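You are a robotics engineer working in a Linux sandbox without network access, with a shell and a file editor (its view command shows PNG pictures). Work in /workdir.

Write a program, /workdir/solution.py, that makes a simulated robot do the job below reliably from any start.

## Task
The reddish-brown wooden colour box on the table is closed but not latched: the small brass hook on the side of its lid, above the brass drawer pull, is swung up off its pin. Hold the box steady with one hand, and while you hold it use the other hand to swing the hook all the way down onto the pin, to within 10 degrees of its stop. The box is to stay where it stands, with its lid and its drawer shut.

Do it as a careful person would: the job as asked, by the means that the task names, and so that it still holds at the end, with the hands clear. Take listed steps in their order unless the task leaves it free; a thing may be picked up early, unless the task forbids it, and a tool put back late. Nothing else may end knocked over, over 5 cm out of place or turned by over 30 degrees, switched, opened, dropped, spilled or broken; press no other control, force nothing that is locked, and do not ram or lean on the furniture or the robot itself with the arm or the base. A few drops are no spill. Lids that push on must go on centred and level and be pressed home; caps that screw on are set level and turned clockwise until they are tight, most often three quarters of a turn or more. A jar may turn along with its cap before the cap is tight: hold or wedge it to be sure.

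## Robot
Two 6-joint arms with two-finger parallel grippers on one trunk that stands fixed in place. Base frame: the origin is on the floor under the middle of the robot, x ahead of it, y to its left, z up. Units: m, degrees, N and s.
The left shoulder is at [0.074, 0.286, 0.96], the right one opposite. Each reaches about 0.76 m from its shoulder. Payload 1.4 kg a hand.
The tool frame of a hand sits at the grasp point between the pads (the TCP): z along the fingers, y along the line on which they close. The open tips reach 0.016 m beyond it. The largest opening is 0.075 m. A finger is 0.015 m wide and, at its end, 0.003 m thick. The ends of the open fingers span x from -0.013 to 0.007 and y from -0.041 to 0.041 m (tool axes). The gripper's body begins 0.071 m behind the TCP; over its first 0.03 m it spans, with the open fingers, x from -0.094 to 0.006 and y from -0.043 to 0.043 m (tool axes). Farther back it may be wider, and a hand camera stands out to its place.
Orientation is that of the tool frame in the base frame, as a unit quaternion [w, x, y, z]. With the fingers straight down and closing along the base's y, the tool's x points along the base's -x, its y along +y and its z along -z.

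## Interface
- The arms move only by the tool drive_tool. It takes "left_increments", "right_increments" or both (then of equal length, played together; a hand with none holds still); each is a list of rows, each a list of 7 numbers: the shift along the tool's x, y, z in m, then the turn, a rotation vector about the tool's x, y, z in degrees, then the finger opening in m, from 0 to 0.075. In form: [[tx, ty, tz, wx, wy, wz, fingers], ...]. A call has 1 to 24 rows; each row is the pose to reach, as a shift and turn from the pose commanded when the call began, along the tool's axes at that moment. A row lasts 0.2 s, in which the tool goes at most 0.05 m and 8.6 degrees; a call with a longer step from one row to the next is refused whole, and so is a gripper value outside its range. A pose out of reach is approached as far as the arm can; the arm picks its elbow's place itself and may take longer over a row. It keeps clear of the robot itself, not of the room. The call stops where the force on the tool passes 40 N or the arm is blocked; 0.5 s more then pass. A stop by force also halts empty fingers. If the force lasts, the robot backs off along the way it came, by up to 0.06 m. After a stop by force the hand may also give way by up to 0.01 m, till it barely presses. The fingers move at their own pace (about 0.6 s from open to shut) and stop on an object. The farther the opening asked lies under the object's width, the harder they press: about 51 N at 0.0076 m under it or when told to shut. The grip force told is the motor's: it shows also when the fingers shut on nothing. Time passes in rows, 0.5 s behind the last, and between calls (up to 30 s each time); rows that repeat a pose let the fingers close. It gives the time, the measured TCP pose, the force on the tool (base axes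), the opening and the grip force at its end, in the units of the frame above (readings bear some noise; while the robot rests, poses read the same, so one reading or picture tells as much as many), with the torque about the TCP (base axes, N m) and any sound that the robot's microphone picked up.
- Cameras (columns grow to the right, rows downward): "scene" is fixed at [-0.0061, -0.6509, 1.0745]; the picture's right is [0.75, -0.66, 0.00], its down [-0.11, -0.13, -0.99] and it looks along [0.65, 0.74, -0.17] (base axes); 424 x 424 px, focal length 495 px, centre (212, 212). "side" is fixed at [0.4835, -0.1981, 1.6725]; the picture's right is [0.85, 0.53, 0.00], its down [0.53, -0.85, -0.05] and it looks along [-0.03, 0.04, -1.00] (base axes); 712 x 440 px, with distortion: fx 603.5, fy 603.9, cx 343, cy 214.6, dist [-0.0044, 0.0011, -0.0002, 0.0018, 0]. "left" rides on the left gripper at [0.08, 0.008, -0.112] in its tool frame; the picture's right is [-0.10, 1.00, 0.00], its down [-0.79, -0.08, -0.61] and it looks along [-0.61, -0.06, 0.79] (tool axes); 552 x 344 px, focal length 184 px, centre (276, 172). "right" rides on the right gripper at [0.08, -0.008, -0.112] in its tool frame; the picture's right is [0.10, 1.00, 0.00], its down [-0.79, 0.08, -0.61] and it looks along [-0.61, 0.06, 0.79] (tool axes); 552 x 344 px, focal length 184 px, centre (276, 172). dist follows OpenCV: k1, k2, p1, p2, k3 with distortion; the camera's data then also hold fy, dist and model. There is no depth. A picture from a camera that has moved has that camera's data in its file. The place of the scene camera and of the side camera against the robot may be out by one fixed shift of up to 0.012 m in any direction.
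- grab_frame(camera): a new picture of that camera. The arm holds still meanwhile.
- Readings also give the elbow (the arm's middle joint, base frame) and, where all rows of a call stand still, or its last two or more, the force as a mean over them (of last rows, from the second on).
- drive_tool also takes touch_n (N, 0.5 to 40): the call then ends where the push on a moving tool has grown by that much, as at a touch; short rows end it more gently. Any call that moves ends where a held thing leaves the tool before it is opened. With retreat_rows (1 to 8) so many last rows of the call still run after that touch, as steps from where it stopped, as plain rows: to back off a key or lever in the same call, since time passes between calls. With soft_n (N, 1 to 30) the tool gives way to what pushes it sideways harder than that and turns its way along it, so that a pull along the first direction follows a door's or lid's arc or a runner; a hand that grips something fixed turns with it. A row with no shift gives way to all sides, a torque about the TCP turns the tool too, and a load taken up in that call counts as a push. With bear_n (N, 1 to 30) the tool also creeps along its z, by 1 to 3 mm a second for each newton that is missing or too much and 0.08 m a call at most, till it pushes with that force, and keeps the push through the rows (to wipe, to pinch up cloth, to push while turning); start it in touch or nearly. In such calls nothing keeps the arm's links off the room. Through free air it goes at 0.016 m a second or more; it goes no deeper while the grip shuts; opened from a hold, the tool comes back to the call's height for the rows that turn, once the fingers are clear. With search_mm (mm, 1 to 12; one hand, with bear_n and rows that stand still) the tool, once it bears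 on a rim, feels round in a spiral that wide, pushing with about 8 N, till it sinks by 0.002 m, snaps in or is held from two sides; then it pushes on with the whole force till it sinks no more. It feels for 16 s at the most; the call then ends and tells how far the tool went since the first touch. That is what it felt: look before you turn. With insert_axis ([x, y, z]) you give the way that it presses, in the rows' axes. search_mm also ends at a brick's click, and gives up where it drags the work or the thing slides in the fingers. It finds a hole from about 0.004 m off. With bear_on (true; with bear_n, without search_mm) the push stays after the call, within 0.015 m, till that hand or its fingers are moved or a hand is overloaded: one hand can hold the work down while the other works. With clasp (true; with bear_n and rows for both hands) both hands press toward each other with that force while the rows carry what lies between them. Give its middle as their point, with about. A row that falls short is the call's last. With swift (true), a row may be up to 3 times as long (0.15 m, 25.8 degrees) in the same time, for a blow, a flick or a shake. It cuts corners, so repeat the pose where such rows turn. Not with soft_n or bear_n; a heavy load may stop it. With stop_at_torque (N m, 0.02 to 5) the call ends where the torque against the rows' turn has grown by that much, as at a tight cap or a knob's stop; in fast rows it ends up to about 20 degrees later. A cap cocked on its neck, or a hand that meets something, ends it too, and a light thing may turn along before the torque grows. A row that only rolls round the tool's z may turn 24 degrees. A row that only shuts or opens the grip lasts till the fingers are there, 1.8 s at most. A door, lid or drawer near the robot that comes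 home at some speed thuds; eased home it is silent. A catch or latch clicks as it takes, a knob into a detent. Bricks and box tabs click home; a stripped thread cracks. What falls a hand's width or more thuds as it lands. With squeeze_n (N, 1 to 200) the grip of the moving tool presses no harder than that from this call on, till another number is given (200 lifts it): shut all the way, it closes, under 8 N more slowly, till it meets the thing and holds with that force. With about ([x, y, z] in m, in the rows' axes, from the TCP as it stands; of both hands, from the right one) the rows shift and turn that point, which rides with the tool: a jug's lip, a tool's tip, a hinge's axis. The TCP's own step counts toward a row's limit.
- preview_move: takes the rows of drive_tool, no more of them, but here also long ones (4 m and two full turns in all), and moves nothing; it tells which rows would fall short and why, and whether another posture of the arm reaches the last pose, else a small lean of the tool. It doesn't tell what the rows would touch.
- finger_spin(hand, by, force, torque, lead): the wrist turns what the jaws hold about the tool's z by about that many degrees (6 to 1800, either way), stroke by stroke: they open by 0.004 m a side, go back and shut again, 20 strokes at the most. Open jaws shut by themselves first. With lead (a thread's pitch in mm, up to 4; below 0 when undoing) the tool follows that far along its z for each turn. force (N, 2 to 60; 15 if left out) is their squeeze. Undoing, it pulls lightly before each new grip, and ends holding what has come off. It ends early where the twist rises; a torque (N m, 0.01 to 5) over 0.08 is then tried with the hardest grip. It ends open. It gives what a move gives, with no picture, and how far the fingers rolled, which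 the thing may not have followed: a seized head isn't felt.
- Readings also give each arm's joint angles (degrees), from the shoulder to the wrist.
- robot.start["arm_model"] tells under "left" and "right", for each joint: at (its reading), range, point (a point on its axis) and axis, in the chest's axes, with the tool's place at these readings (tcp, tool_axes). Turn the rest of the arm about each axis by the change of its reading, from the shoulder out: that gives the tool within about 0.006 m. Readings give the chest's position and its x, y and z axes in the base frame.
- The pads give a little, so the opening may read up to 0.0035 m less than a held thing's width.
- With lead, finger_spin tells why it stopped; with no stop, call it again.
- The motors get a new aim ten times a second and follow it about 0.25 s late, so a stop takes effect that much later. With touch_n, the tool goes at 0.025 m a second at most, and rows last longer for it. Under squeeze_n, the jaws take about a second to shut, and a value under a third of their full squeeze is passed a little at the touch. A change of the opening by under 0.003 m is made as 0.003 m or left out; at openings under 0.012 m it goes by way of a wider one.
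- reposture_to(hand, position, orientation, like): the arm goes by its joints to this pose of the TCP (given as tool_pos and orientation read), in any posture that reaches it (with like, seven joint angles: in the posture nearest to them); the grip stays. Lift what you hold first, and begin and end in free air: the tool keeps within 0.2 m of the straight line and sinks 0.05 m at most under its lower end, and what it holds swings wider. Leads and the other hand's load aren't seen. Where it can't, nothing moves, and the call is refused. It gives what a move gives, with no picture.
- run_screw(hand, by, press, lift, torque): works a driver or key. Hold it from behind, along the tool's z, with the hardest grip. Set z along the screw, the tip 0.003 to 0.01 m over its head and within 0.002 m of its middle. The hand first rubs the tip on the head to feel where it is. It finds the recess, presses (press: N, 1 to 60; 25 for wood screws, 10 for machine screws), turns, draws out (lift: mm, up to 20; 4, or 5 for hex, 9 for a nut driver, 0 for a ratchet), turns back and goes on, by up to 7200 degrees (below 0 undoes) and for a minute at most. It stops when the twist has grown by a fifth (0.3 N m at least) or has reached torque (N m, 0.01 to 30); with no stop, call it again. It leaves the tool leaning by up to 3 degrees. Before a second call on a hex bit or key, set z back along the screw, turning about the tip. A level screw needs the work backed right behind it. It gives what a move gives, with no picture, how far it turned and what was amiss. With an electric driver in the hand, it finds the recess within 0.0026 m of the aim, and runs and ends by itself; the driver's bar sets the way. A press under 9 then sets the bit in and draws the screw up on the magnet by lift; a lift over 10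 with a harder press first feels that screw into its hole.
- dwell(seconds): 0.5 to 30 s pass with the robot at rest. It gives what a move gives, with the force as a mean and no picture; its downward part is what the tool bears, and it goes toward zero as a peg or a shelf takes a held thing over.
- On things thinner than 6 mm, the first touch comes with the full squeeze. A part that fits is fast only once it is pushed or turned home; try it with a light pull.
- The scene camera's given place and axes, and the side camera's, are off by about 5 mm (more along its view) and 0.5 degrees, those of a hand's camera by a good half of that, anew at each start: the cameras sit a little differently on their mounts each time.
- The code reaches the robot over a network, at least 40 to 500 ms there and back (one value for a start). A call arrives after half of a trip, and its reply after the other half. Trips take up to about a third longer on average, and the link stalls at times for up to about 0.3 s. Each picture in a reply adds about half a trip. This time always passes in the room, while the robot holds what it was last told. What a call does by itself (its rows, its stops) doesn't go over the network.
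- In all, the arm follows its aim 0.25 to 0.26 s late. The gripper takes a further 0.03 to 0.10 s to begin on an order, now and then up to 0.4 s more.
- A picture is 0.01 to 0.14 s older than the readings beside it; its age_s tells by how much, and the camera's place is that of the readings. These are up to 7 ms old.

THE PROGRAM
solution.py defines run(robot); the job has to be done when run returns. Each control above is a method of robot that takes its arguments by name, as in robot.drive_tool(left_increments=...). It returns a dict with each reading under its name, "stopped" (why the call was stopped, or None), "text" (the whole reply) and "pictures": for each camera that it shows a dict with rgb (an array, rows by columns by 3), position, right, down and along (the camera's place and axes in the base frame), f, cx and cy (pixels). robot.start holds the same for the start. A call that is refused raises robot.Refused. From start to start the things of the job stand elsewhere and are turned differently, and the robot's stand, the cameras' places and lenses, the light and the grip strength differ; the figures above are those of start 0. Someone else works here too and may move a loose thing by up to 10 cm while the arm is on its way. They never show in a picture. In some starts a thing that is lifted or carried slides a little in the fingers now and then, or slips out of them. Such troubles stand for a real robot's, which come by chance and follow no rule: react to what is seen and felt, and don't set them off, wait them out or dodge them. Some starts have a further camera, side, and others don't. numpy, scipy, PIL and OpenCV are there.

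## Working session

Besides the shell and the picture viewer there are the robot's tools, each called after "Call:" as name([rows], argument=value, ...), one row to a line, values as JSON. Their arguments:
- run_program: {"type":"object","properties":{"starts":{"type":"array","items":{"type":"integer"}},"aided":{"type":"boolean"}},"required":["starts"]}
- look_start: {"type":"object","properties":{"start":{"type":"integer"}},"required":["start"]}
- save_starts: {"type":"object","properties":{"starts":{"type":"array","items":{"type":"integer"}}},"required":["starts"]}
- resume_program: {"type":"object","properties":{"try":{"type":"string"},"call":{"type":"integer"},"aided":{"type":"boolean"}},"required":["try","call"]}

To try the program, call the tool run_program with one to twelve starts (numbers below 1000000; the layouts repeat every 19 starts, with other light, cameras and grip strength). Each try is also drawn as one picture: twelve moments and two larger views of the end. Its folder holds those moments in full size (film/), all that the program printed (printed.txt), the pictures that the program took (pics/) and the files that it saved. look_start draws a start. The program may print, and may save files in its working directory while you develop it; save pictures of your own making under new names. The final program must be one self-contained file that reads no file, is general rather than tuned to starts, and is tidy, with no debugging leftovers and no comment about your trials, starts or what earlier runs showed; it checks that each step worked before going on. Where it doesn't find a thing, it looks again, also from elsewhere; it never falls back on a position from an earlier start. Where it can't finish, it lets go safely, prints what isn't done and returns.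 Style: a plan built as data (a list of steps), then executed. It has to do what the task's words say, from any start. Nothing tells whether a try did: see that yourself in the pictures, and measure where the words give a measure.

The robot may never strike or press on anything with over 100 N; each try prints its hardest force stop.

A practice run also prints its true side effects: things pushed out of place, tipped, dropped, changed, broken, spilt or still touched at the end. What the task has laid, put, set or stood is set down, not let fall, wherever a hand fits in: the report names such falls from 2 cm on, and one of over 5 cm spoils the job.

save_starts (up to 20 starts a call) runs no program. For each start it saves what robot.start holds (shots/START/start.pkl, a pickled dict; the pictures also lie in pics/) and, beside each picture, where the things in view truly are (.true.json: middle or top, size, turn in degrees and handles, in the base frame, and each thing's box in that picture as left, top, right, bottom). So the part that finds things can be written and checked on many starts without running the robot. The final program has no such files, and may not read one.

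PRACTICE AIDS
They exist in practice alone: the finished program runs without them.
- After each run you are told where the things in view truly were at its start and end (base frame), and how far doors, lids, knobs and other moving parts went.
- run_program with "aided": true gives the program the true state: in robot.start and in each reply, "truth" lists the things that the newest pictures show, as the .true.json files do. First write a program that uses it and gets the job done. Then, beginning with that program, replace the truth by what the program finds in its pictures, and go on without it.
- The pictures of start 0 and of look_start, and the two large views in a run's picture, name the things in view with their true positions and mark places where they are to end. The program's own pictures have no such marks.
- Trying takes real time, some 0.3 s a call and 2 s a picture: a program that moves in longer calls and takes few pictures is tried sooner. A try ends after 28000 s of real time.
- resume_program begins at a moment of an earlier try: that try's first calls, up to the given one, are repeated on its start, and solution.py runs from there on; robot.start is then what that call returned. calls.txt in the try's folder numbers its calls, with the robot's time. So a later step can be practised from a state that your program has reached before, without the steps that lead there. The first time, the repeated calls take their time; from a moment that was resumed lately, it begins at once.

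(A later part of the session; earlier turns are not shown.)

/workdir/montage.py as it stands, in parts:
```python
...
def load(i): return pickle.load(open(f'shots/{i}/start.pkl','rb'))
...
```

View /workdir/dbg/m_scene_0.png

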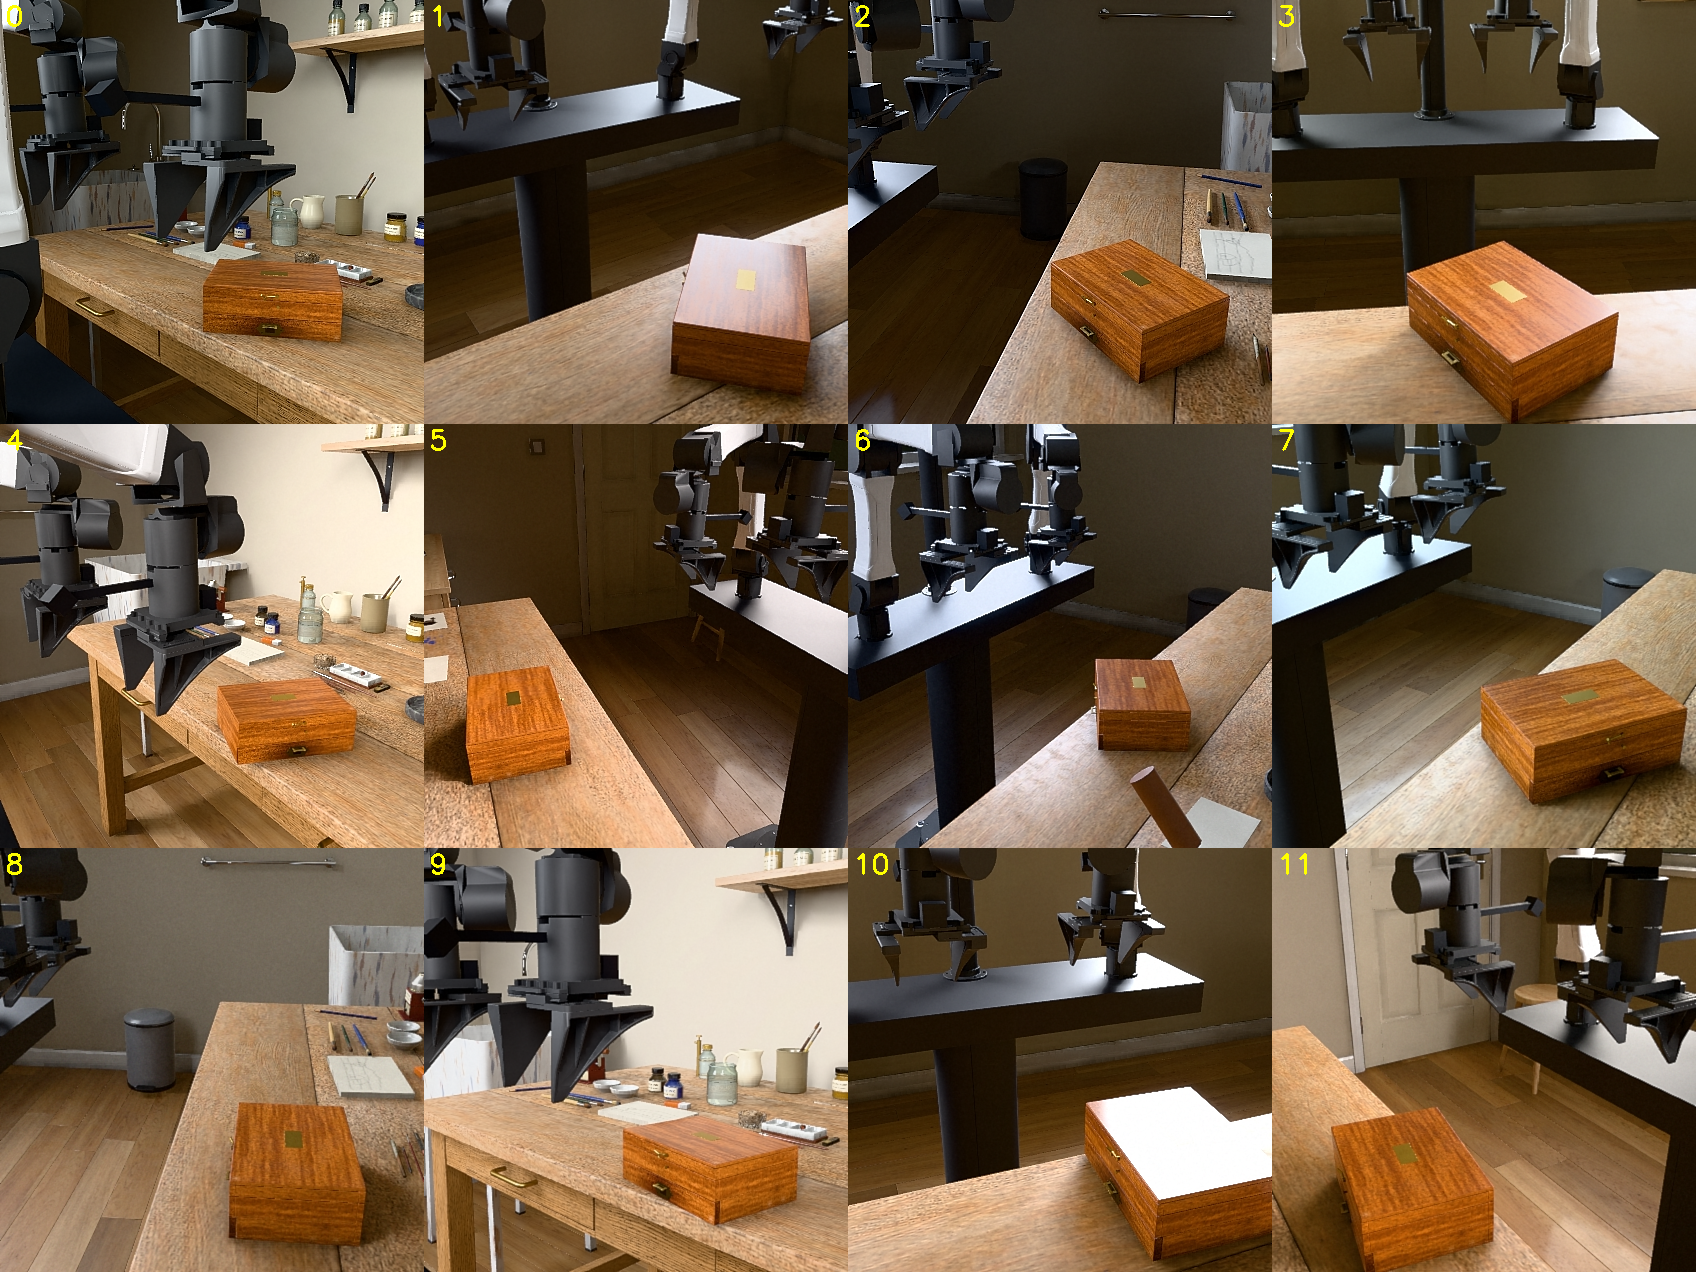

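View /workdir/dbg/m_side_0.png

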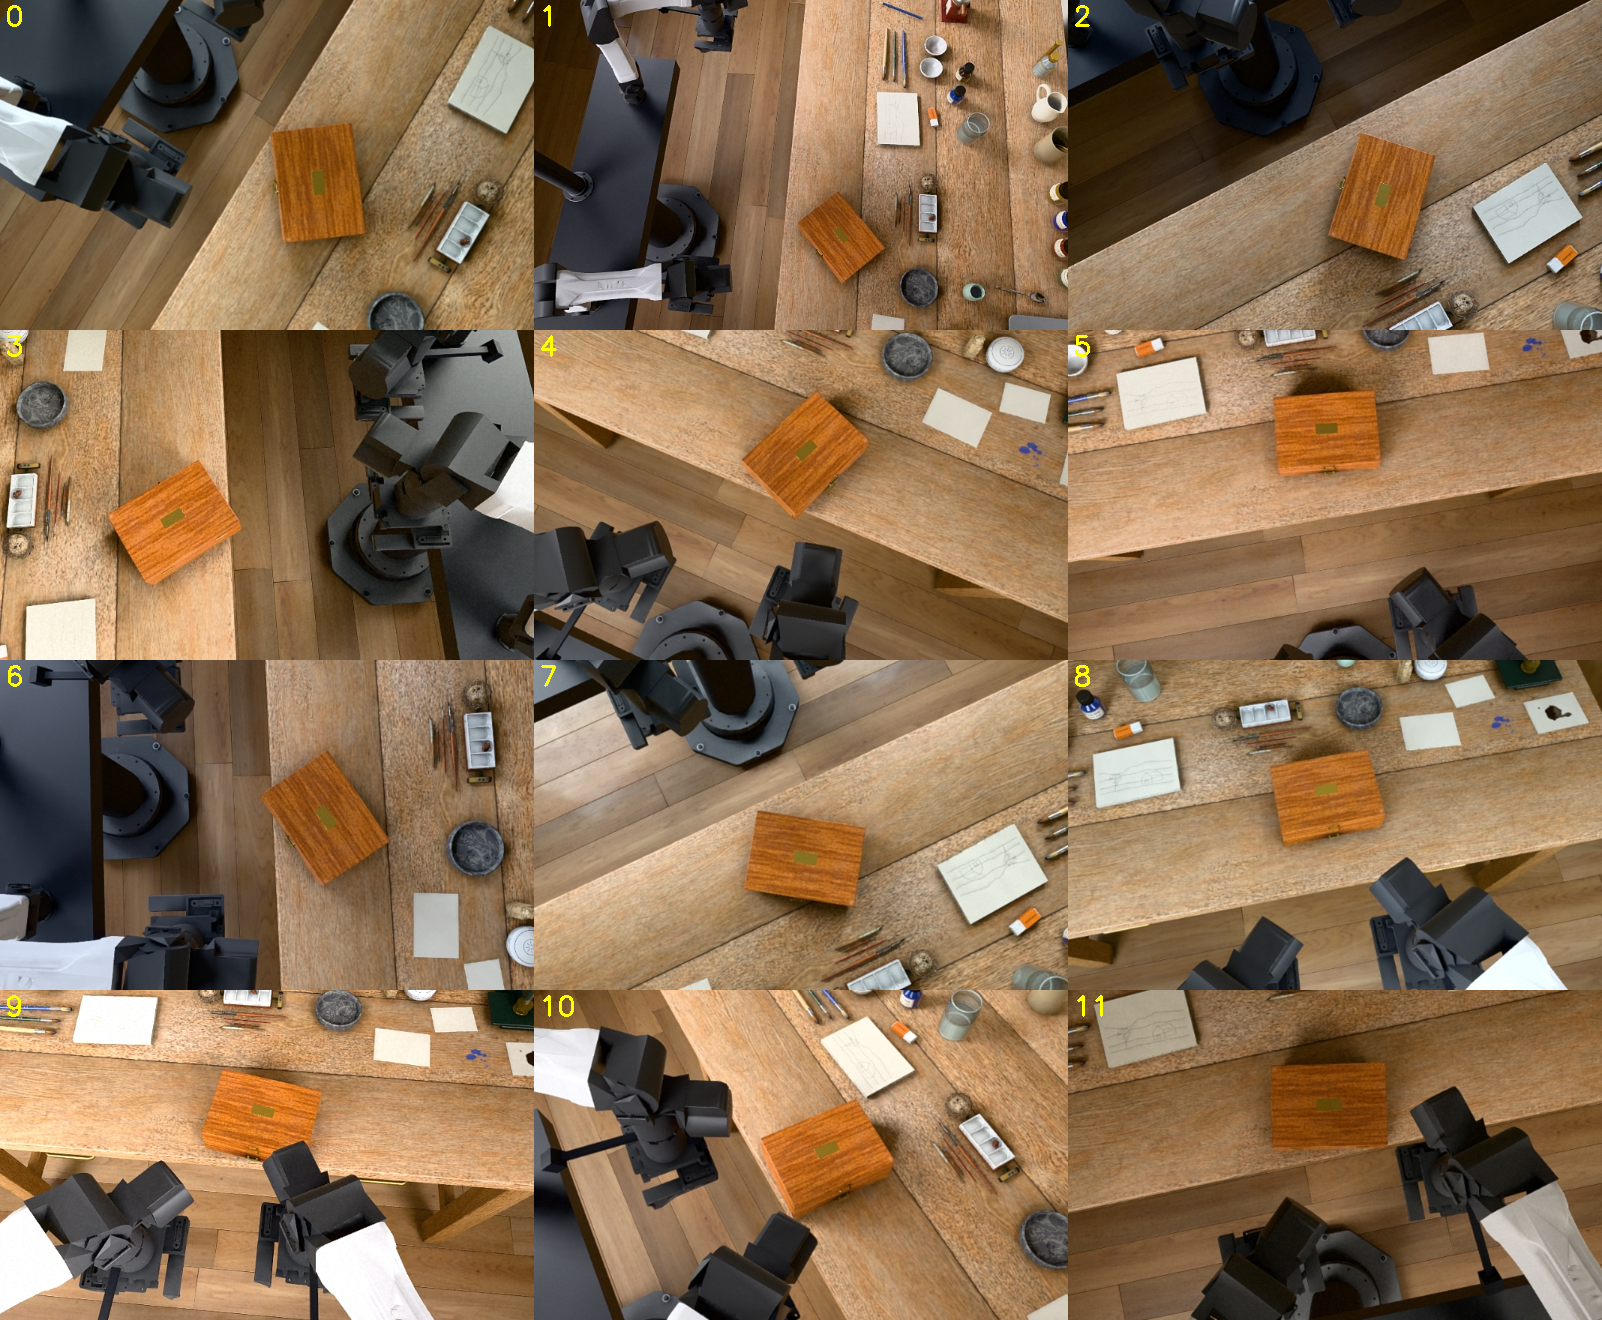

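```bash
cd /workdir; cat > z.py <<'E'
import pickle,numpy as np,cv2,json
ims=[]
for i in (0,2,3,4,7,9,10,13):
    s=pickle.load(open(f'shots/{i}/start.pkl','rb'))
    t=[t for t in json.load(open(f'shots/{i}/pics/000_scene.true.json'))['things'] if 'hook' in t['name']]
    if not t: continue
    b=t[0]['box']; cx=(b[0]+b[2])//2; cy=(b[1]+b[3])//2+12
    im=s['pictures']['scene']['rgb']
    c=cv2.getRectSubPix(im,(70,70),(cx,cy))
    ims.append(cv2.resize(c,(420,420),interpolation=cv2.INTER_CUBIC))
while len(ims)%4: ims.append(ims[0]*0)
M=np.vstack([np.hstack(ims[j:j+4]) for j in range(0,len(ims),4)])
cv2.imwrite('dbg/z.png',M[:,:,::-1])
E
python3 z.py
```

```text
(no output)
```

View /workdir/dbg/z.png

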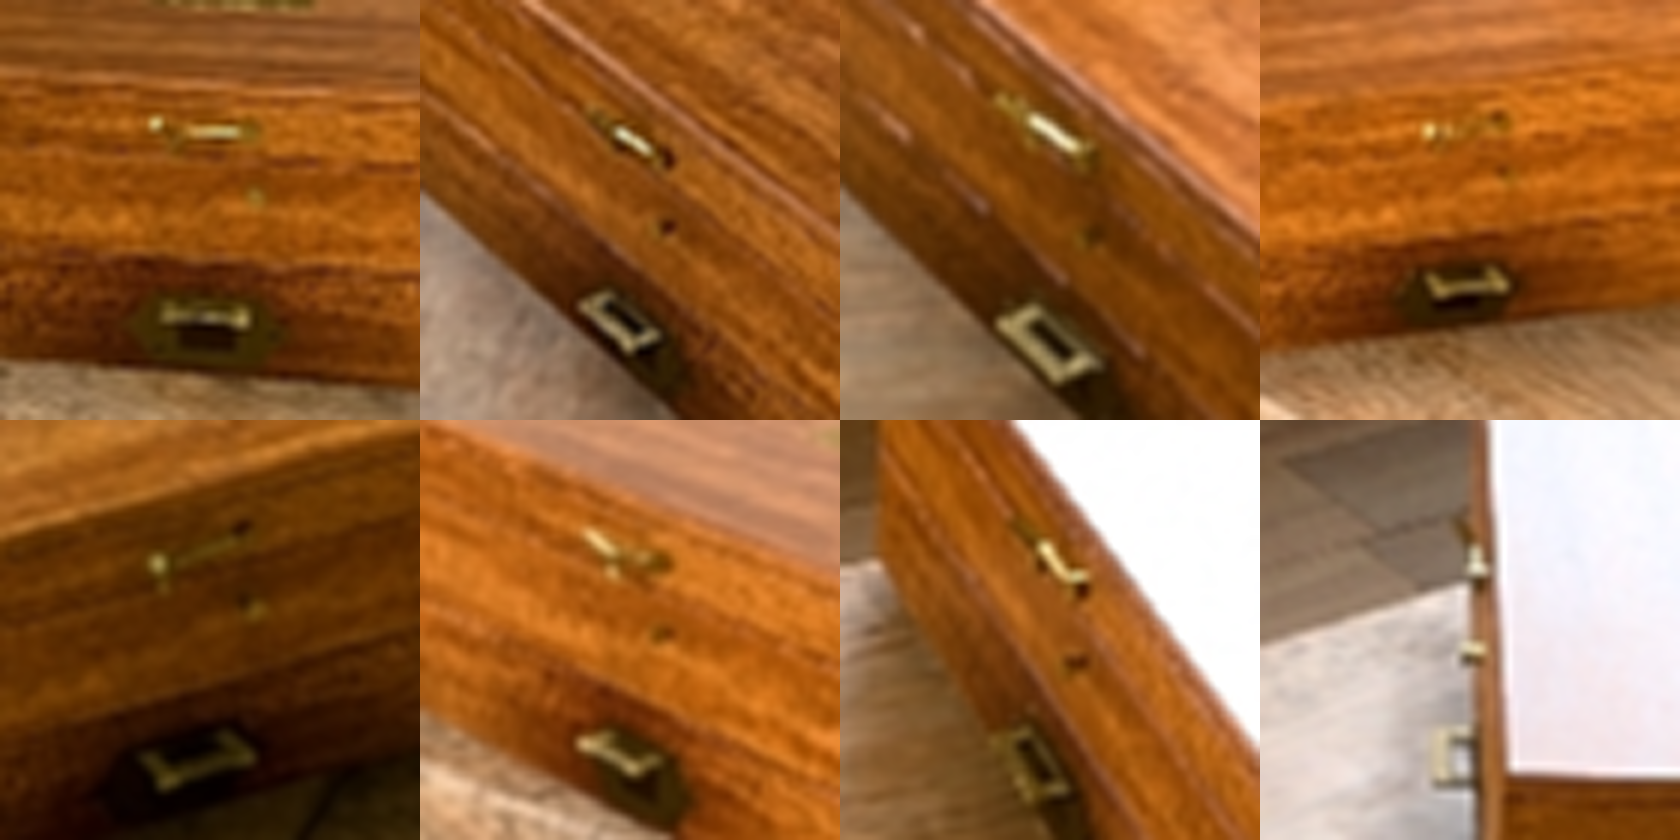

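View /workdir/dbg/m_scene_12.png

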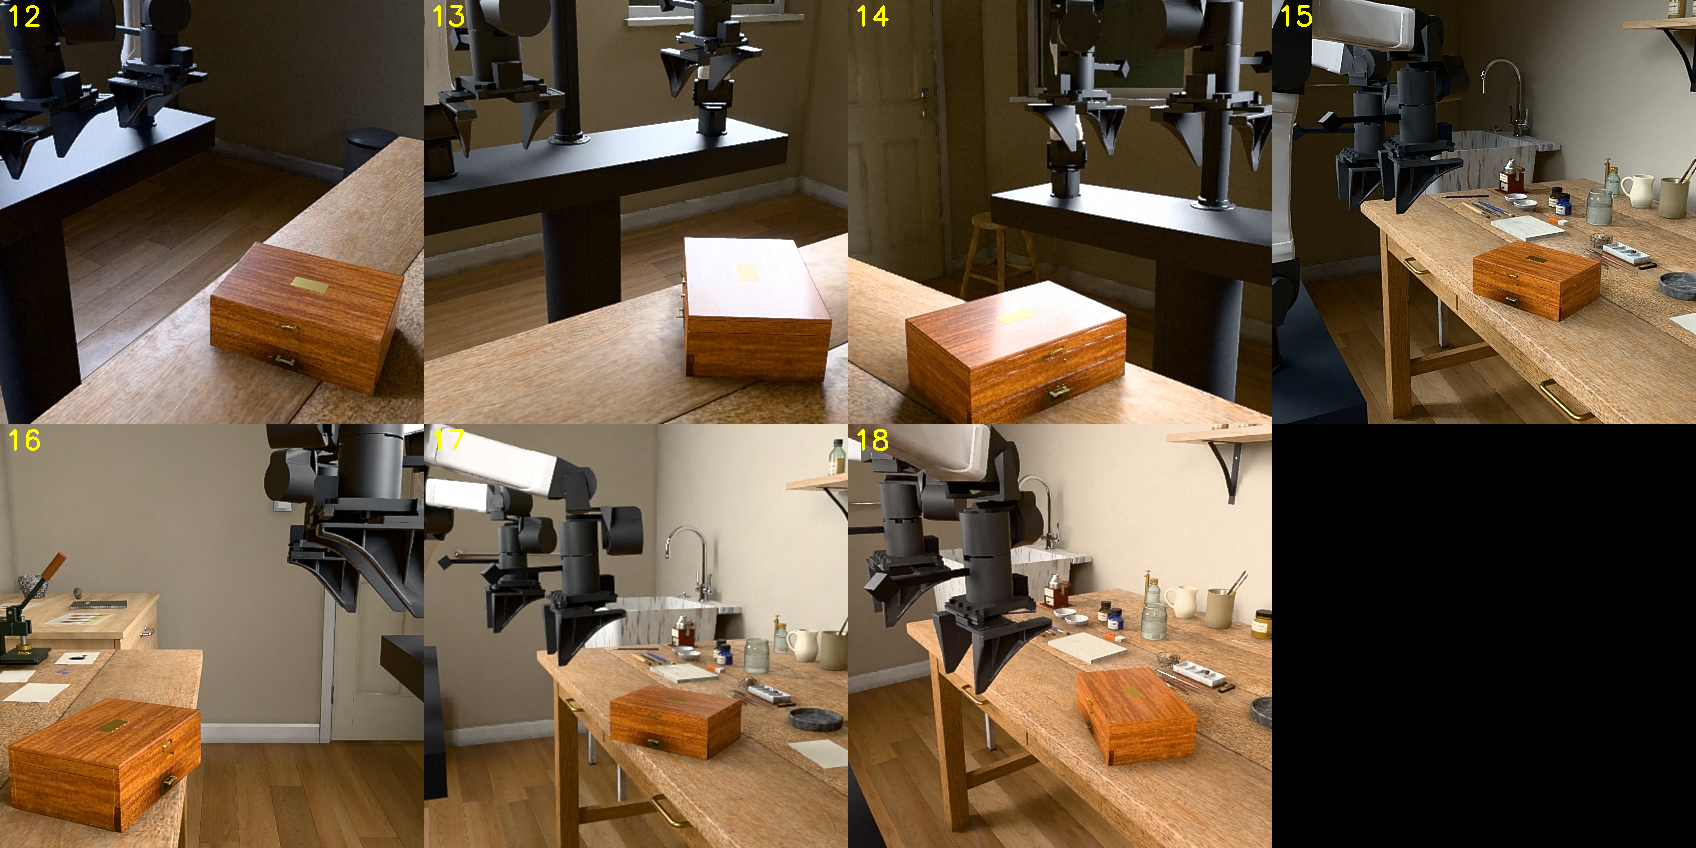

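```bash
cd /workdir; cat > kin.py <<'E'
import numpy as np
from scipy.spatial.transform import Rotation as Rot
def quat_to_R(q): return Rot.from_quat([q[1],q[2],q[3],q[0]]).as_matrix()
def R_to_quat(R):
    q=Rot.from_matrix(R).as_quat(); return [float(q[3]),float(q[0]),float(q[1]),float(q[2])]
def rot(axis,deg):
    a=np.asarray(axis,float); return Rot.from_rotvec(a/np.linalg.norm(a)*np.radians(deg)).as_matrix()
class Arm:
    def __init__(s,start,hand):
        m=start['arm_model'][hand]; k=[0,1,3,4,5,6]
        c=np.array(start['chest position']); A=np.array(start['chest axes']).T
        s.at=np.array(m['at'])[k]; s.rng=np.array(m['range'])[k]
        s.pt=np.array(m['point'])[k]@A.T+c; s.ax=np.array(m['axis'])[k]@A.T
        s.ax/=np.linalg.norm(s.ax,axis=1)[:,None]
        s.p0=A@np.array(m['tcp'])+c; s.R0=Rot.from_matrix(A@np.array(m['tool_axes']).T).as_matrix()
    def fk(s,q):
        R=np.eye(3); t=np.zeros(3); pts=[];axs=[]
        for i in range(6):
            pts.append(R@s.pt[i]+t); axs.append(R@s.ax[i])
            a=s.ax[i]; th=np.radians(q[i]-s.at[i])
            K=np.array([[0,-a[2],a[1]],[a[2],0,-a[0]],[-a[1],a[0],0]])
            Q=np.eye(3)+np.sin(th)*K+(1-np.cos(th))*K@K
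            t=t+R@(s.pt[i]-Q@s.pt[i]); R=R@Q
        return R@s.p0+t,R@s.R0,np.array(pts),np.array(axs)
    def ik(s,p,R,q=None,n=60):
        q=np.array(s.at if q is None else q,float)
        for _ in range(n):
            pp,RR,pts,axs=s.fk(q)
            e=np.r_[p-pp,0.2*Rot.from_matrix(R@RR.T).as_rotvec()]
            if np.linalg.norm(e)<1e-4: return q,True
            J=np.vstack([np.cross(axs,pp-pts).T,0.2*axs.T])
            d=J.T@np.linalg.solve(J@J.T+1e-4*np.eye(6),e)
            d*=min(1,0.4/np.abs(d).max())
            q=np.clip(q+np.degrees(d),s.rng[:,0],s.rng[:,1])
        return q,False
E
cat > solution.py <<'E'
import sys,os,pickle
sys.path.insert(0,'/workdir')
import numpy as np
from kin import *
D=np.diag([-1.,1,-1])
def run(robot):
    print(os.getcwd(), [m for m in dir(robot) if not m.startswith('_')])
    T={t['name']:t for t in robot.start['truth']} if isinstance(robot.start['truth'],list) else robot.start['truth']
    print(T)
    log=[]
    def go(hand,p,R):
        r=robot.reposture_to(hand=hand,position=[float(x) for x in p],orientation=R_to_quat(R))
        print(np.round(p,4),R_to_quat(R)); print(r['text']); return r
    def shot(c):
        r=robot.grab_frame(camera=c); log.append(r); print(c,list(r.keys()),list(r['pictures'])); return r
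    R=rot([0,1,0],-40)@D
    go('right',[0.54,-0.11,0.86],R); shot('right')
    r=robot.drive_tool(right_increments=[[0,0,0,0,0,0,0.075]]); print(r['text'],list(r['pictures'])); log.append(r)
    go('right',[0.575,-0.11,0.835],R); shot('right'); shot('scene')
    r=robot.drive_tool(right_increments=[[0,0,0,0,0,0,0.0]]); print(r['text'],list(r['pictures'])); log.append(r)
    shot('right')
    pickle.dump(log,open('log.pkl','wb'))
E
```

```text
(no output)
```

Call:
run_program(starts=[8], aided=true)

```text
start 8: the program ran to its end; ended at 5 s after 8 calls; force stops 0; side effects: none; picture: runs/002_start8/film.png
truly, at the start (base frame, m): mahogany colour box middle [0.675, -0.114, 0.789], turned -89.0 degrees; brass hook middle [0.599, -0.111, 0.825], turned to 80.0 degrees (shut 0.0, open 80.0); brass drawer pull middle [0.596, -0.115, 0.779], turned to 0.1 degrees (shut 0.0, open 85.0); colour box lid middle [0.677, -0.114, 0.832], turned to -0.0 degrees (shut 0.0, open 100.0); colour box drawer middle [0.659, -0.114, 0.771], slid to 0.0 (shut 0.0, open 0.11)
truly, at the end (base frame, m): mahogany colour box middle [0.675, -0.114, 0.789], turned -89.0 degrees; brass hook middle [0.599, -0.111, 0.825], turned to 80.0 degrees (shut 0.0, open 80.0); brass drawer pull middle [0.596, -0.115, 0.779], turned to 0.1 degrees (shut 0.0, open 85.0); colour box lid middle [0.677, -0.114, 0.832], turned to -0.0 degrees (shut 0.0, open 100.0); colour box drawer middle [0.659, -0.114, 0.771], slid to 0.0 (shut 0.0, open 0.11); quill pen middle [0.834, -0.011, 0.763], turned -91.0 degrees; brown pencil stub middle [0.846, -0.017, 0.762], turned -92.0 degrees; fine red brush middle [0.859, -0.011, 0.761], turned -91.0 degrees; dip pen middle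 [0.875, -0.022, 0.764], turned -90.0 degrees; supply drawer middle [0.732, -0.35, 0.665], slid to 0.0 (shut 0.0, open 0.32); slate inkstone middle [0.9, -0.235, 0.77], turned -90.0 degrees; gilt ink stick middle [0.924, -0.097, 0.764], turned -90.0 degrees; right ribbon tab middle [0.928, -0.084, 0.763], turned to -1.0 degrees (shut 0.0, open 50.0); slant palette middle [0.926, -0.017, 0.772], turned -90.0 degrees; wooden cover middle [0.925, -0.019, 0.763], turned -90.0 degrees; trial card middle [0.815, -0.385, 0.761], turned -94.0 degrees
truly, parts that move: brass hook turns from 0 (shut) to 80 (open) degrees: 80 at the start, 80 to 80 on the way, 80 at the end; brass drawer pull turns from 0 (shut) to 85 (open) degrees: 0.1 at the start, 0.1 to 0.1 on the way, 0.1 at the end; colour box lid turns from 0 (shut) to 100 (open) degrees: -0 at the start, -0 to -0 on the way, -0 at the end; colour box drawer slides from 0 (shut) to 110 (open) mm: 0 at the start, 0 to 0 on the way, 0 at the end; supply drawer slides from 0 (shut) to 320 (open) mm: 0 at the start, 0 to 0 on the way, 0 at the end; right ribbon tab turns from 0 (shut) to 50 (open) degrees: -1 at the start, -1 to -1 on the way, -1 at the end
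pper_width: 0.075
left_gripper_force: 0.0
left_joint angles: [43.9, 16.4, 0.0, 86.9, 76.5, 90.4, 43.7]
left_elbow: [0.1281, 0.2339, 1.2129]
right_tool_pos: [0.5372, -0.1094, 0.8618]
right_orientation: [0.339, -0.002, 0.941, 0.003]
right_force: [-2.8, -2.1, 0.6]
right_mean force: [-2.95, -1.53, 0.65]
right_torque: [0.03, 0.06, -0.02]
right_gripper_width: 0.075
right_gripper_force: 0.1
right_joint angles: [25.1, 34.9, 0.0, 92.1, 16.0, 105.3, 19.7]
right_elbow: [0.215, -0.228, 1.1769]
right joints allow a turn about the tool's z of: [100.0, -140.0]
chest position: [0.0001, 0.0002, 0.96]
chest axes: [[1.0, 0.0, 0.0], [0.0, 1.0, 0.0], [0.0, 0.0, 1.0]] []
[ 0.575 -0.11   0.835] [0.3420201433256687, 0.0, 0.9396926207859084, 0.0]
time: 3.1
left_tool_pos: [0.2673, 0.0597, 0.9747]
left_orientation: [0.004, 0.003, 1.0, 0.001]
left_force: [0.6, -0.2, -0.1]
left_torque: [0.04, 0.02, -0.03]
left_gripper_width: 0.075
left_gripper_force: 0.1
left_joint angles: [43.9, 16.4, 0.0, 86.9, 76.5, 90.4, 43.7]
left_elbow: [0.1281, 0.2339, 1.2129]
right_tool_pos: [0.5731, -0.1097, 0.8386]
right_orientation: [0.342, -0.001, 0.94, 0.0]
right_force: [-8.2, -3.5, -0.1]
right_torque: [-0.03, -0.05, -0.1]
right_gripper_width: 0.075
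right_gripper_force: 0.0
right_joint angles: [23.4, 43.5, 0.0, 83.2, 15.6, 104.9, 18.3]
right_elbow: [0.245, -0.2199, 1.1511]
chest position: [0.0001, 0.0002, 0.96]
chest axes: [[1.0, 0.0, 0.0], [0.0, 1.0, 0.0], [0.0, 0.0, 1.0]]
right ['stopped', 'text', 'taken', 'truth', 'pictures'] ['right']
scene ['stopped', 'text', 'taken', 'truth', 'pictures'] ['scene']
time: 4.8
left_tool_pos: [0.2673, 0.0597, 0.9748]
left_orientation: [0.004, 0.003, 1.0, 0.001]
left_force: [0.1, 0.2, 0.2]
left_mean force: [0.08, 0.2, 0.04]
left_torque: [-0.04, 0.02, 0.01]
left_gripper_width: 0.075
left_gripper_force: 0.0
left_joint angles: [43.9, 16.4, 0.0, 86.9, 76.5, 90.4, 43.7]
left_elbow: [0.1281, 0.2339, 1.2129]
right_tool_pos: [0.5729, -0.1099, 0.838]
right_orientation: [0.342, 0.0, 0.94, -0.001]
right_force: [-4.0, -1.5, 0.7]
right_mean force: [-3.35, -1.28, 0.44]
right_torque: [0.01, 0.03, -0.03]
right_gripper_width: 0.0
right_gripper_force: 45.1
right_joint angles: [23.4, 43.6, 0.0, 83.2, 15.6, 104.9, 18.3]
right_elbow: [0.245, -0.2199, 1.1511]
right joints allow a turn about the tool's z of: [100.0, -140.0]
chest position: [0.0001, 0.0002, 0.96]
chest axes: [[1.0, 0.0, 0.0], [0.0, 1.0, 0.0], [0.0, 0.0, 1.0]] []
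right ['stopped', 'text', 'taken', 'truth', 'pictures'] ['right']
```

```bash
cd /workdir; ls -R runs | head -60; head -c 2500 runs/002_start8/printed.txt; cat runs/002_start8/calls.txt; ls
```

```text
runs:
002_start8

runs/002_start8:
calls.txt
film
film.png
log.pkl
pics
printed.txt
solution.py

runs/002_start8/film:
00_0s.png
01_0s.png
02_0s.png
03_3s.png
04_3s.png
05_3s.png
06_3s.png
07_3s.png
08_3s.png
09_5s.png
10_5s.png
11_5s.png

runs/002_start8/pics:
000_left.json
000_left.png
000_right.json
000_right.png
000_scene.json
000_scene.png
000_side.json
000_side.png
002_right.json
002_right.png
005_right.json
005_right.png
006_scene.json
006_scene.png
008_right.json
008_right.png
/workdir/runs/002_start8 ['Refused', 'start']
{'mahogany colour box': {'name': 'mahogany colour box', 'centre': [0.675, -0.114, 0.789], 'size': [0.207, 0.154, 0.058], 'yaw': -89.0, 'tilt': 0, 'foot_top_z': [0.76, 0.818]}, 'brass hook': {'name': 'brass hook', 'centre': [0.599, -0.111, 0.825], 'handles': [[0.597, -0.103, 0.827]], 'moves': 'turns', 'axis': [1.0, 0.01, 0.0], 'pivot': [0.6, -0.124, 0.826], 'now': 80.0, 'shut_open': [0.0, 80.0]}, 'brass drawer pull': {'name': 'brass drawer pull', 'centre': [0.596, -0.115, 0.779], 'moves': 'turns', 'axis': [0.01, -1.0, 0.0], 'pivot': [0.601, -0.115, 0.779], 'now': 0.1, 'shut_open': [0.0, 85.0]}, 'colour box lid': {'name': 'colour box lid', 'centre': [0.677, -0.114, 0.832], 'handles': [[0.601, -0.075, 0.83]], 'moves': 'turns', 'axis': [-0.01, 1.0, 0.0], 'pivot': [0.753, -0.113, 0.818], 'now': -0.0, 'shut_open': [0.0, 100.0]}, 'colour box drawer': {'name': 'colour box drawer', 'centre': [0.659, -0.114, 0.771], 'handles': [[0.594, -0.115, 0.779]], 'moves': 'slides', 'axis': [-1.0, -0.01, 0.0], 'now': 0.0, 'shut_open': [0.0, 0.11]}}
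[ 0.54 -0.11  0.86] [0.3420201433256687, 0.0, 0.9396926207859084, 0.0]
time: 1.3
left_tool_pos: [0.2674, 0.0598, 0.9747]
left_orientation: [0.004, 0.003, 1.0, 0.001]
left_force: [-0.9, -0.8, -0.2]
left_torque: [-0.03, 0.0, -0.03]
left_gripper_width: 0.075
left_gripper_force: 0.1
left_joint angles: [43.9, 16.4, 0.0, 86.9, 76.5, 90.4, 43.7]
left_elbow: [0.1281, 0.2339, 1.2129]
right_tool_pos: [0.5367, -0.1086, 0.8615]
right_orientation: [0.339, -0.002, 0.941, 0.003]
right_force: [-6.9, -2.8, 0.4]
right_torque: [0.04, 0.06, 0.05]
right_gripper_width: 0.075
right_gripper_force: 0.0
right_joint angles: [25.2, 34.9, 0.0, 92.2, 16.0, 105.4, 19.8]
right_elbow: [0.2149, -0.2271, 1.1769]
chest position: [0.0001, 0.0002, 0.96]
chest axes: [[1.0, 0.0, 0.0], [0.0, 1.0, 0.0], [0.0, 0.0, 1.0]]
right ['stopped', 'text', 'taken', 'truth', 'pictures'] ['right']
time: 2.2
left_tool_pos: [0.2673, 0.0597, 0.9747]
left_orientation: [0.004, 0.003, 1.0, 0.001]
left_force: [-0.9, 0.4, 0.5]
left_mean force: [0.04, 0.46, -0.16]
left_torque: [-0.04, -0.01, -0.02]
left_gripper_width: 0.075
left_gripper_force: 0.0
left_joint angles: [43.9, 16.4, 0.0, 86.9, 76.5, 90.4, 43.7]
left_elbow: [0.1281, 0.2339, 1.2129]
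right_tool_pos: [0.5372, -0.1094, 0.8618]
right_orientation: [0.339, -0.002, 0.941, 0.003]
right_force: [-2.8, -2.1, 0.6]
right_mean force: [-2.95, -1.53, 0.65]
right_torque: [0.03, 0.06, -0.02]
right_gripper_wi1 1.3 s reposture_to
2 1.4 s grab_frame
3 2.2 s drive_tool
4 3.1 s reposture_to
5 3.2 s grab_frame
6 3.4 s grab_frame
7 4.8 s drive_tool
8 4.9 s grab_frame
__pycache__
dbg
kin.py
montage.py
pics
runs
shots
solution.py
start0
z.py
```

```bash
cd /workdir; cat > up.py <<'E'
import sys,cv2,numpy as np
# usage: up.py out scale x0 y0 x1 y1 cols files...
out=sys.argv[1]; sc=float(sys.argv[2]); x0,y0,x1,y1,n=map(int,sys.argv[3:8])
ims=[cv2.resize(cv2.imread(f)[y0:y1,x0:x1],None,fx=sc,fy=sc,interpolation=cv2.INTER_CUBIC) for f in sys.argv[8:]]
while len(ims)%n: ims.append(ims[0]*0)
cv2.imwrite(out,np.vstack([np.hstack(ims[j:j+n]) for j in range(0,len(ims),n)]))
E
P=runs/002_start8/pics; python3 up.py dbg/a.png 1.5 0 0 552 344 2 $P/002_right.png $P/005_right.png $P/008_right.png;  python3 up.py dbg/b.png 6 200 110 340 230 2 $P/005_right.png $P/008_right.png
```

```text
(no output)
```

View /workdir/dbg/a.png

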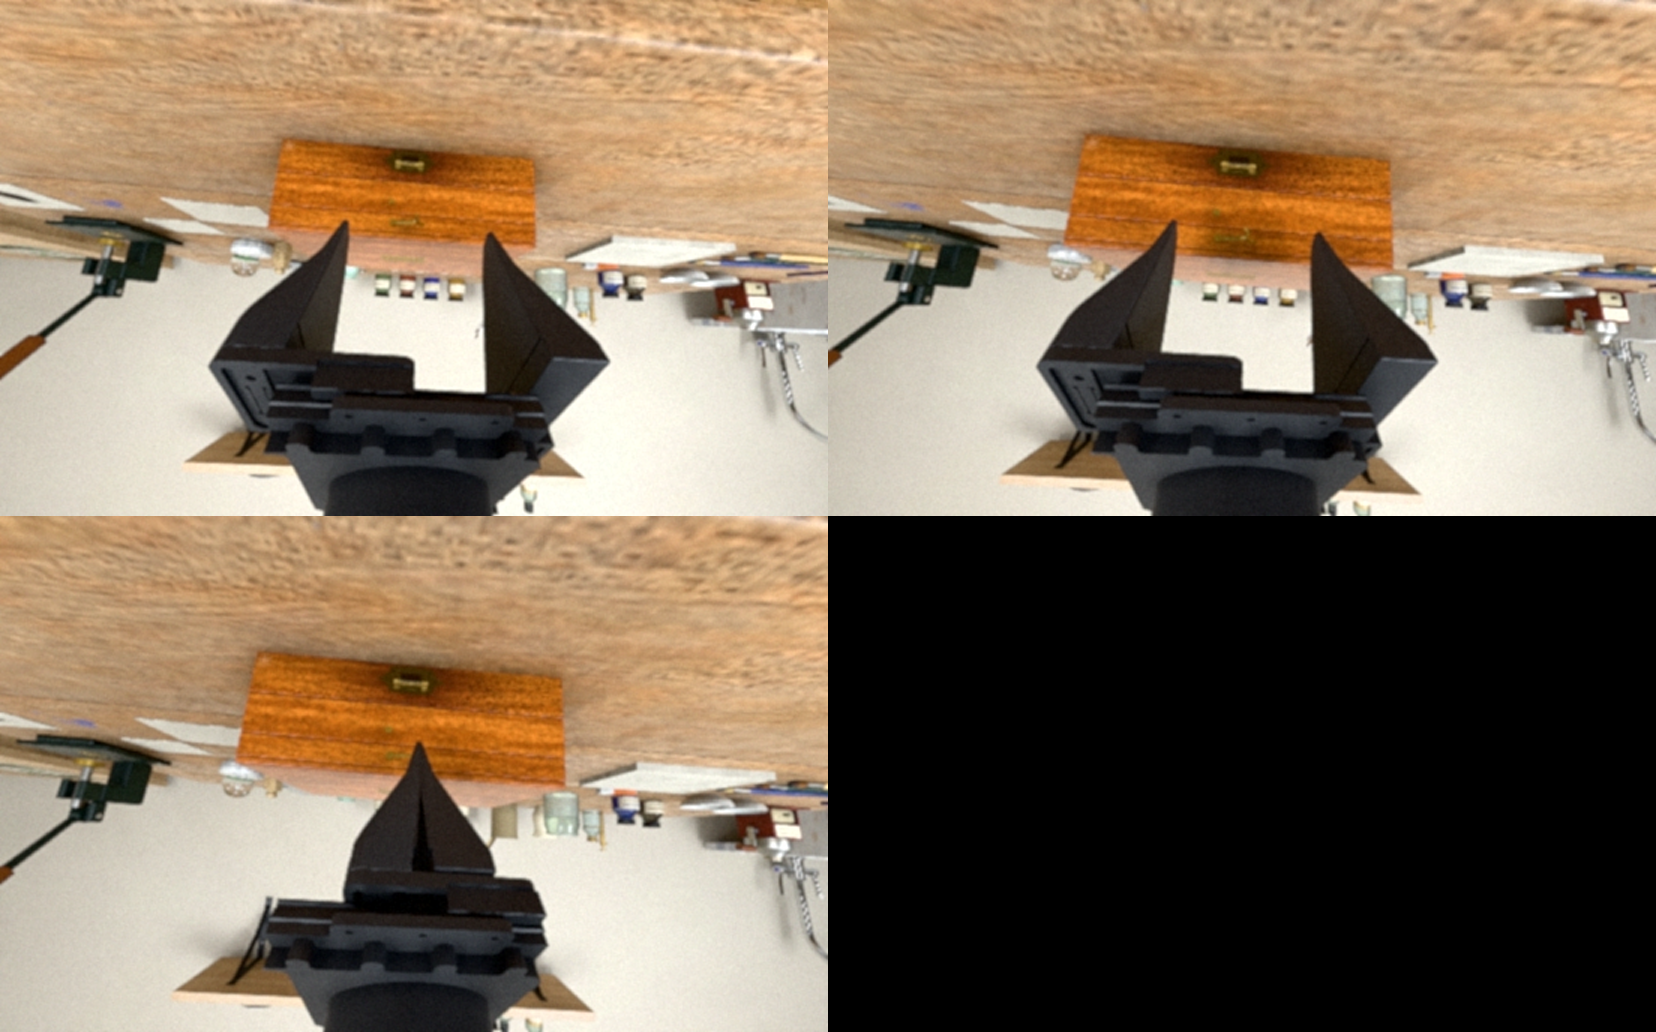

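View /workdir/dbg/b.png

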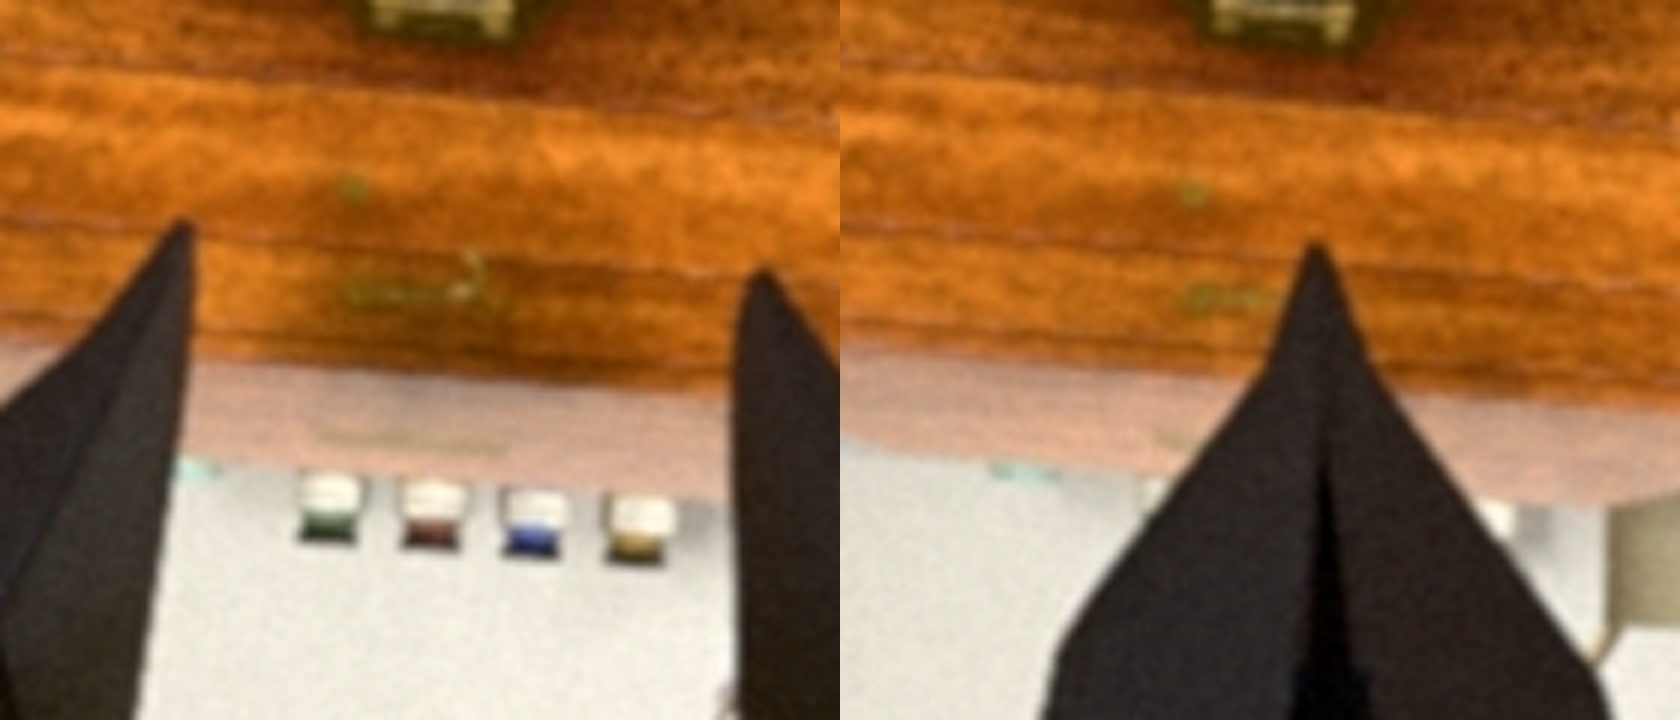

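View /workdir/runs/002_start8/film.png

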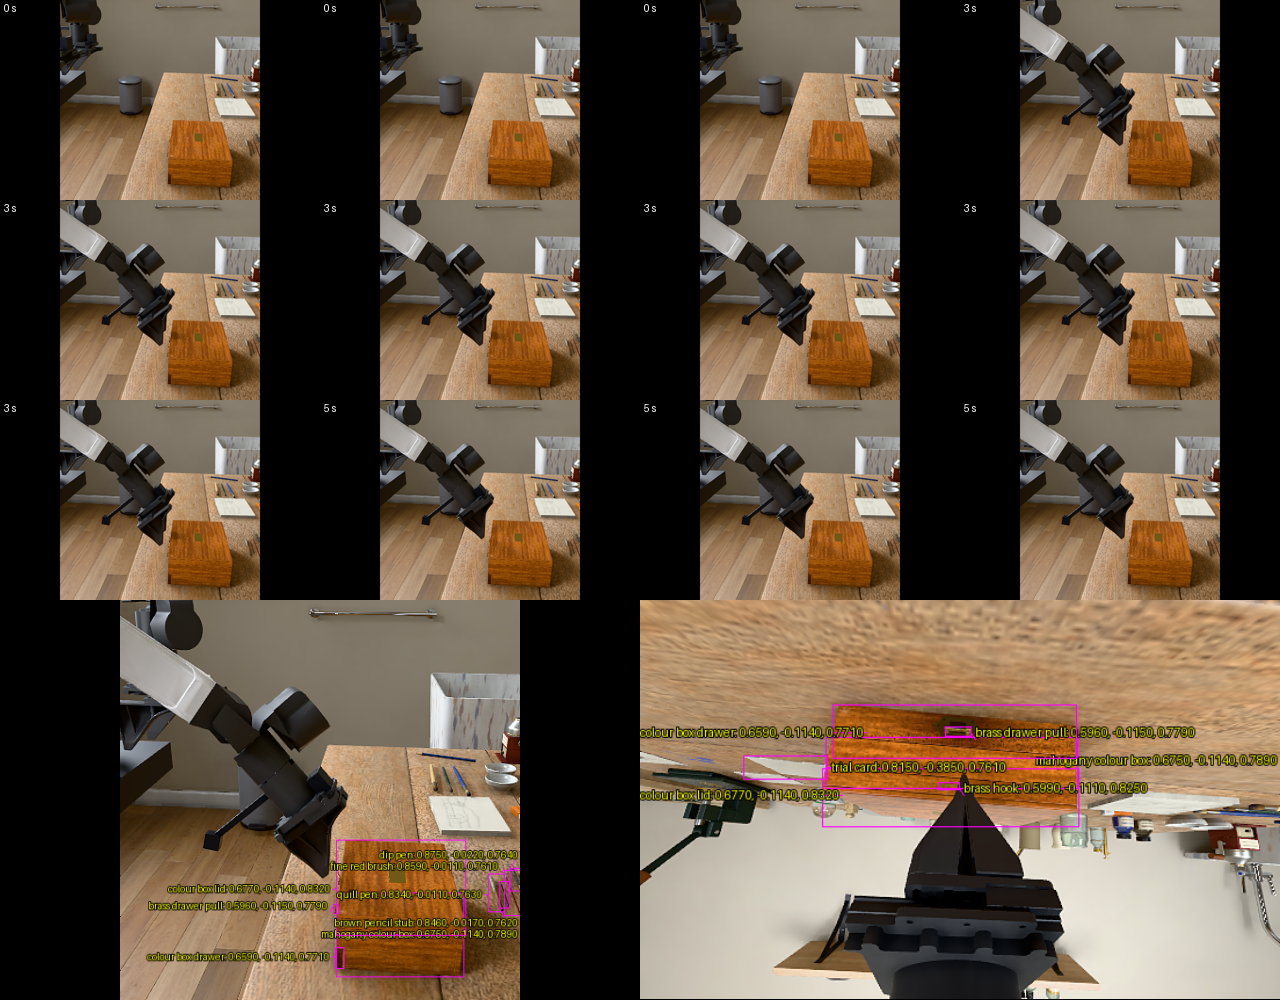

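```bash
cd /workdir; cat > solution.py <<'E'
import sys,os,pickle
sys.path.insert(0,'/workdir')
import numpy as np
from kin import *
D=np.diag([-1.,1,-1])
def run(robot):
    log=[]
    def go(hand,p,R):
        r=robot.reposture_to(hand=hand,position=[float(x) for x in p],orientation=R_to_quat(R)); log.append(r)
        print(hand,np.round(p,4),r[hand+'_tool_pos'],r[hand+'_orientation'],r[hand+'_joint angles']); return r
    def shot(c):
        r=robot.grab_frame(camera=c); log.append(r); return r
    H=rot([0,1,0],-90)@D
    robot.drive_tool(left_increments=[[0,0,0,0,0,0,0.0]])
    for roll in (0,90,-90):
        go('left',[0.55,0.52,1.035],H@rot([0,0,1],roll)); log.append(robot.dwell(seconds=0.5)); shot('scene')
    log.append(robot.drive_tool(left_increments=[[0,0,0,0,0,0,0.03]])); shot('scene')
    go('left',[0.55,0.52,1.035],H@rot([0,0,1],30)); log.append(robot.dwell(seconds=0.5)); shot('scene')
    go('left',[0.35,0.3,1.035],D)
    # hook close-up
    n=np.array([-0.92,0.38,0]); hook=np.array([0.567,0.112,0.825])
    yaw=np.degrees(np.arctan2(-n[1],-n[0]))
    robot.drive_tool(left_increments=[[0,0,0,0,0,0,0.075]])
    R=rot([0,0,1],yaw)@rot([0,1,0],-80)@D
    for d,h in ((0.06,0.075),(-0.02,0.07),(-0.05,0.065)):
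        go('left',hook+n*d+[0,0,h],R); log.append(robot.dwell(seconds=0.5)); shot('left')
    pickle.dump(log,open('log.pkl','wb'))
E
```

```text
(no output)
```

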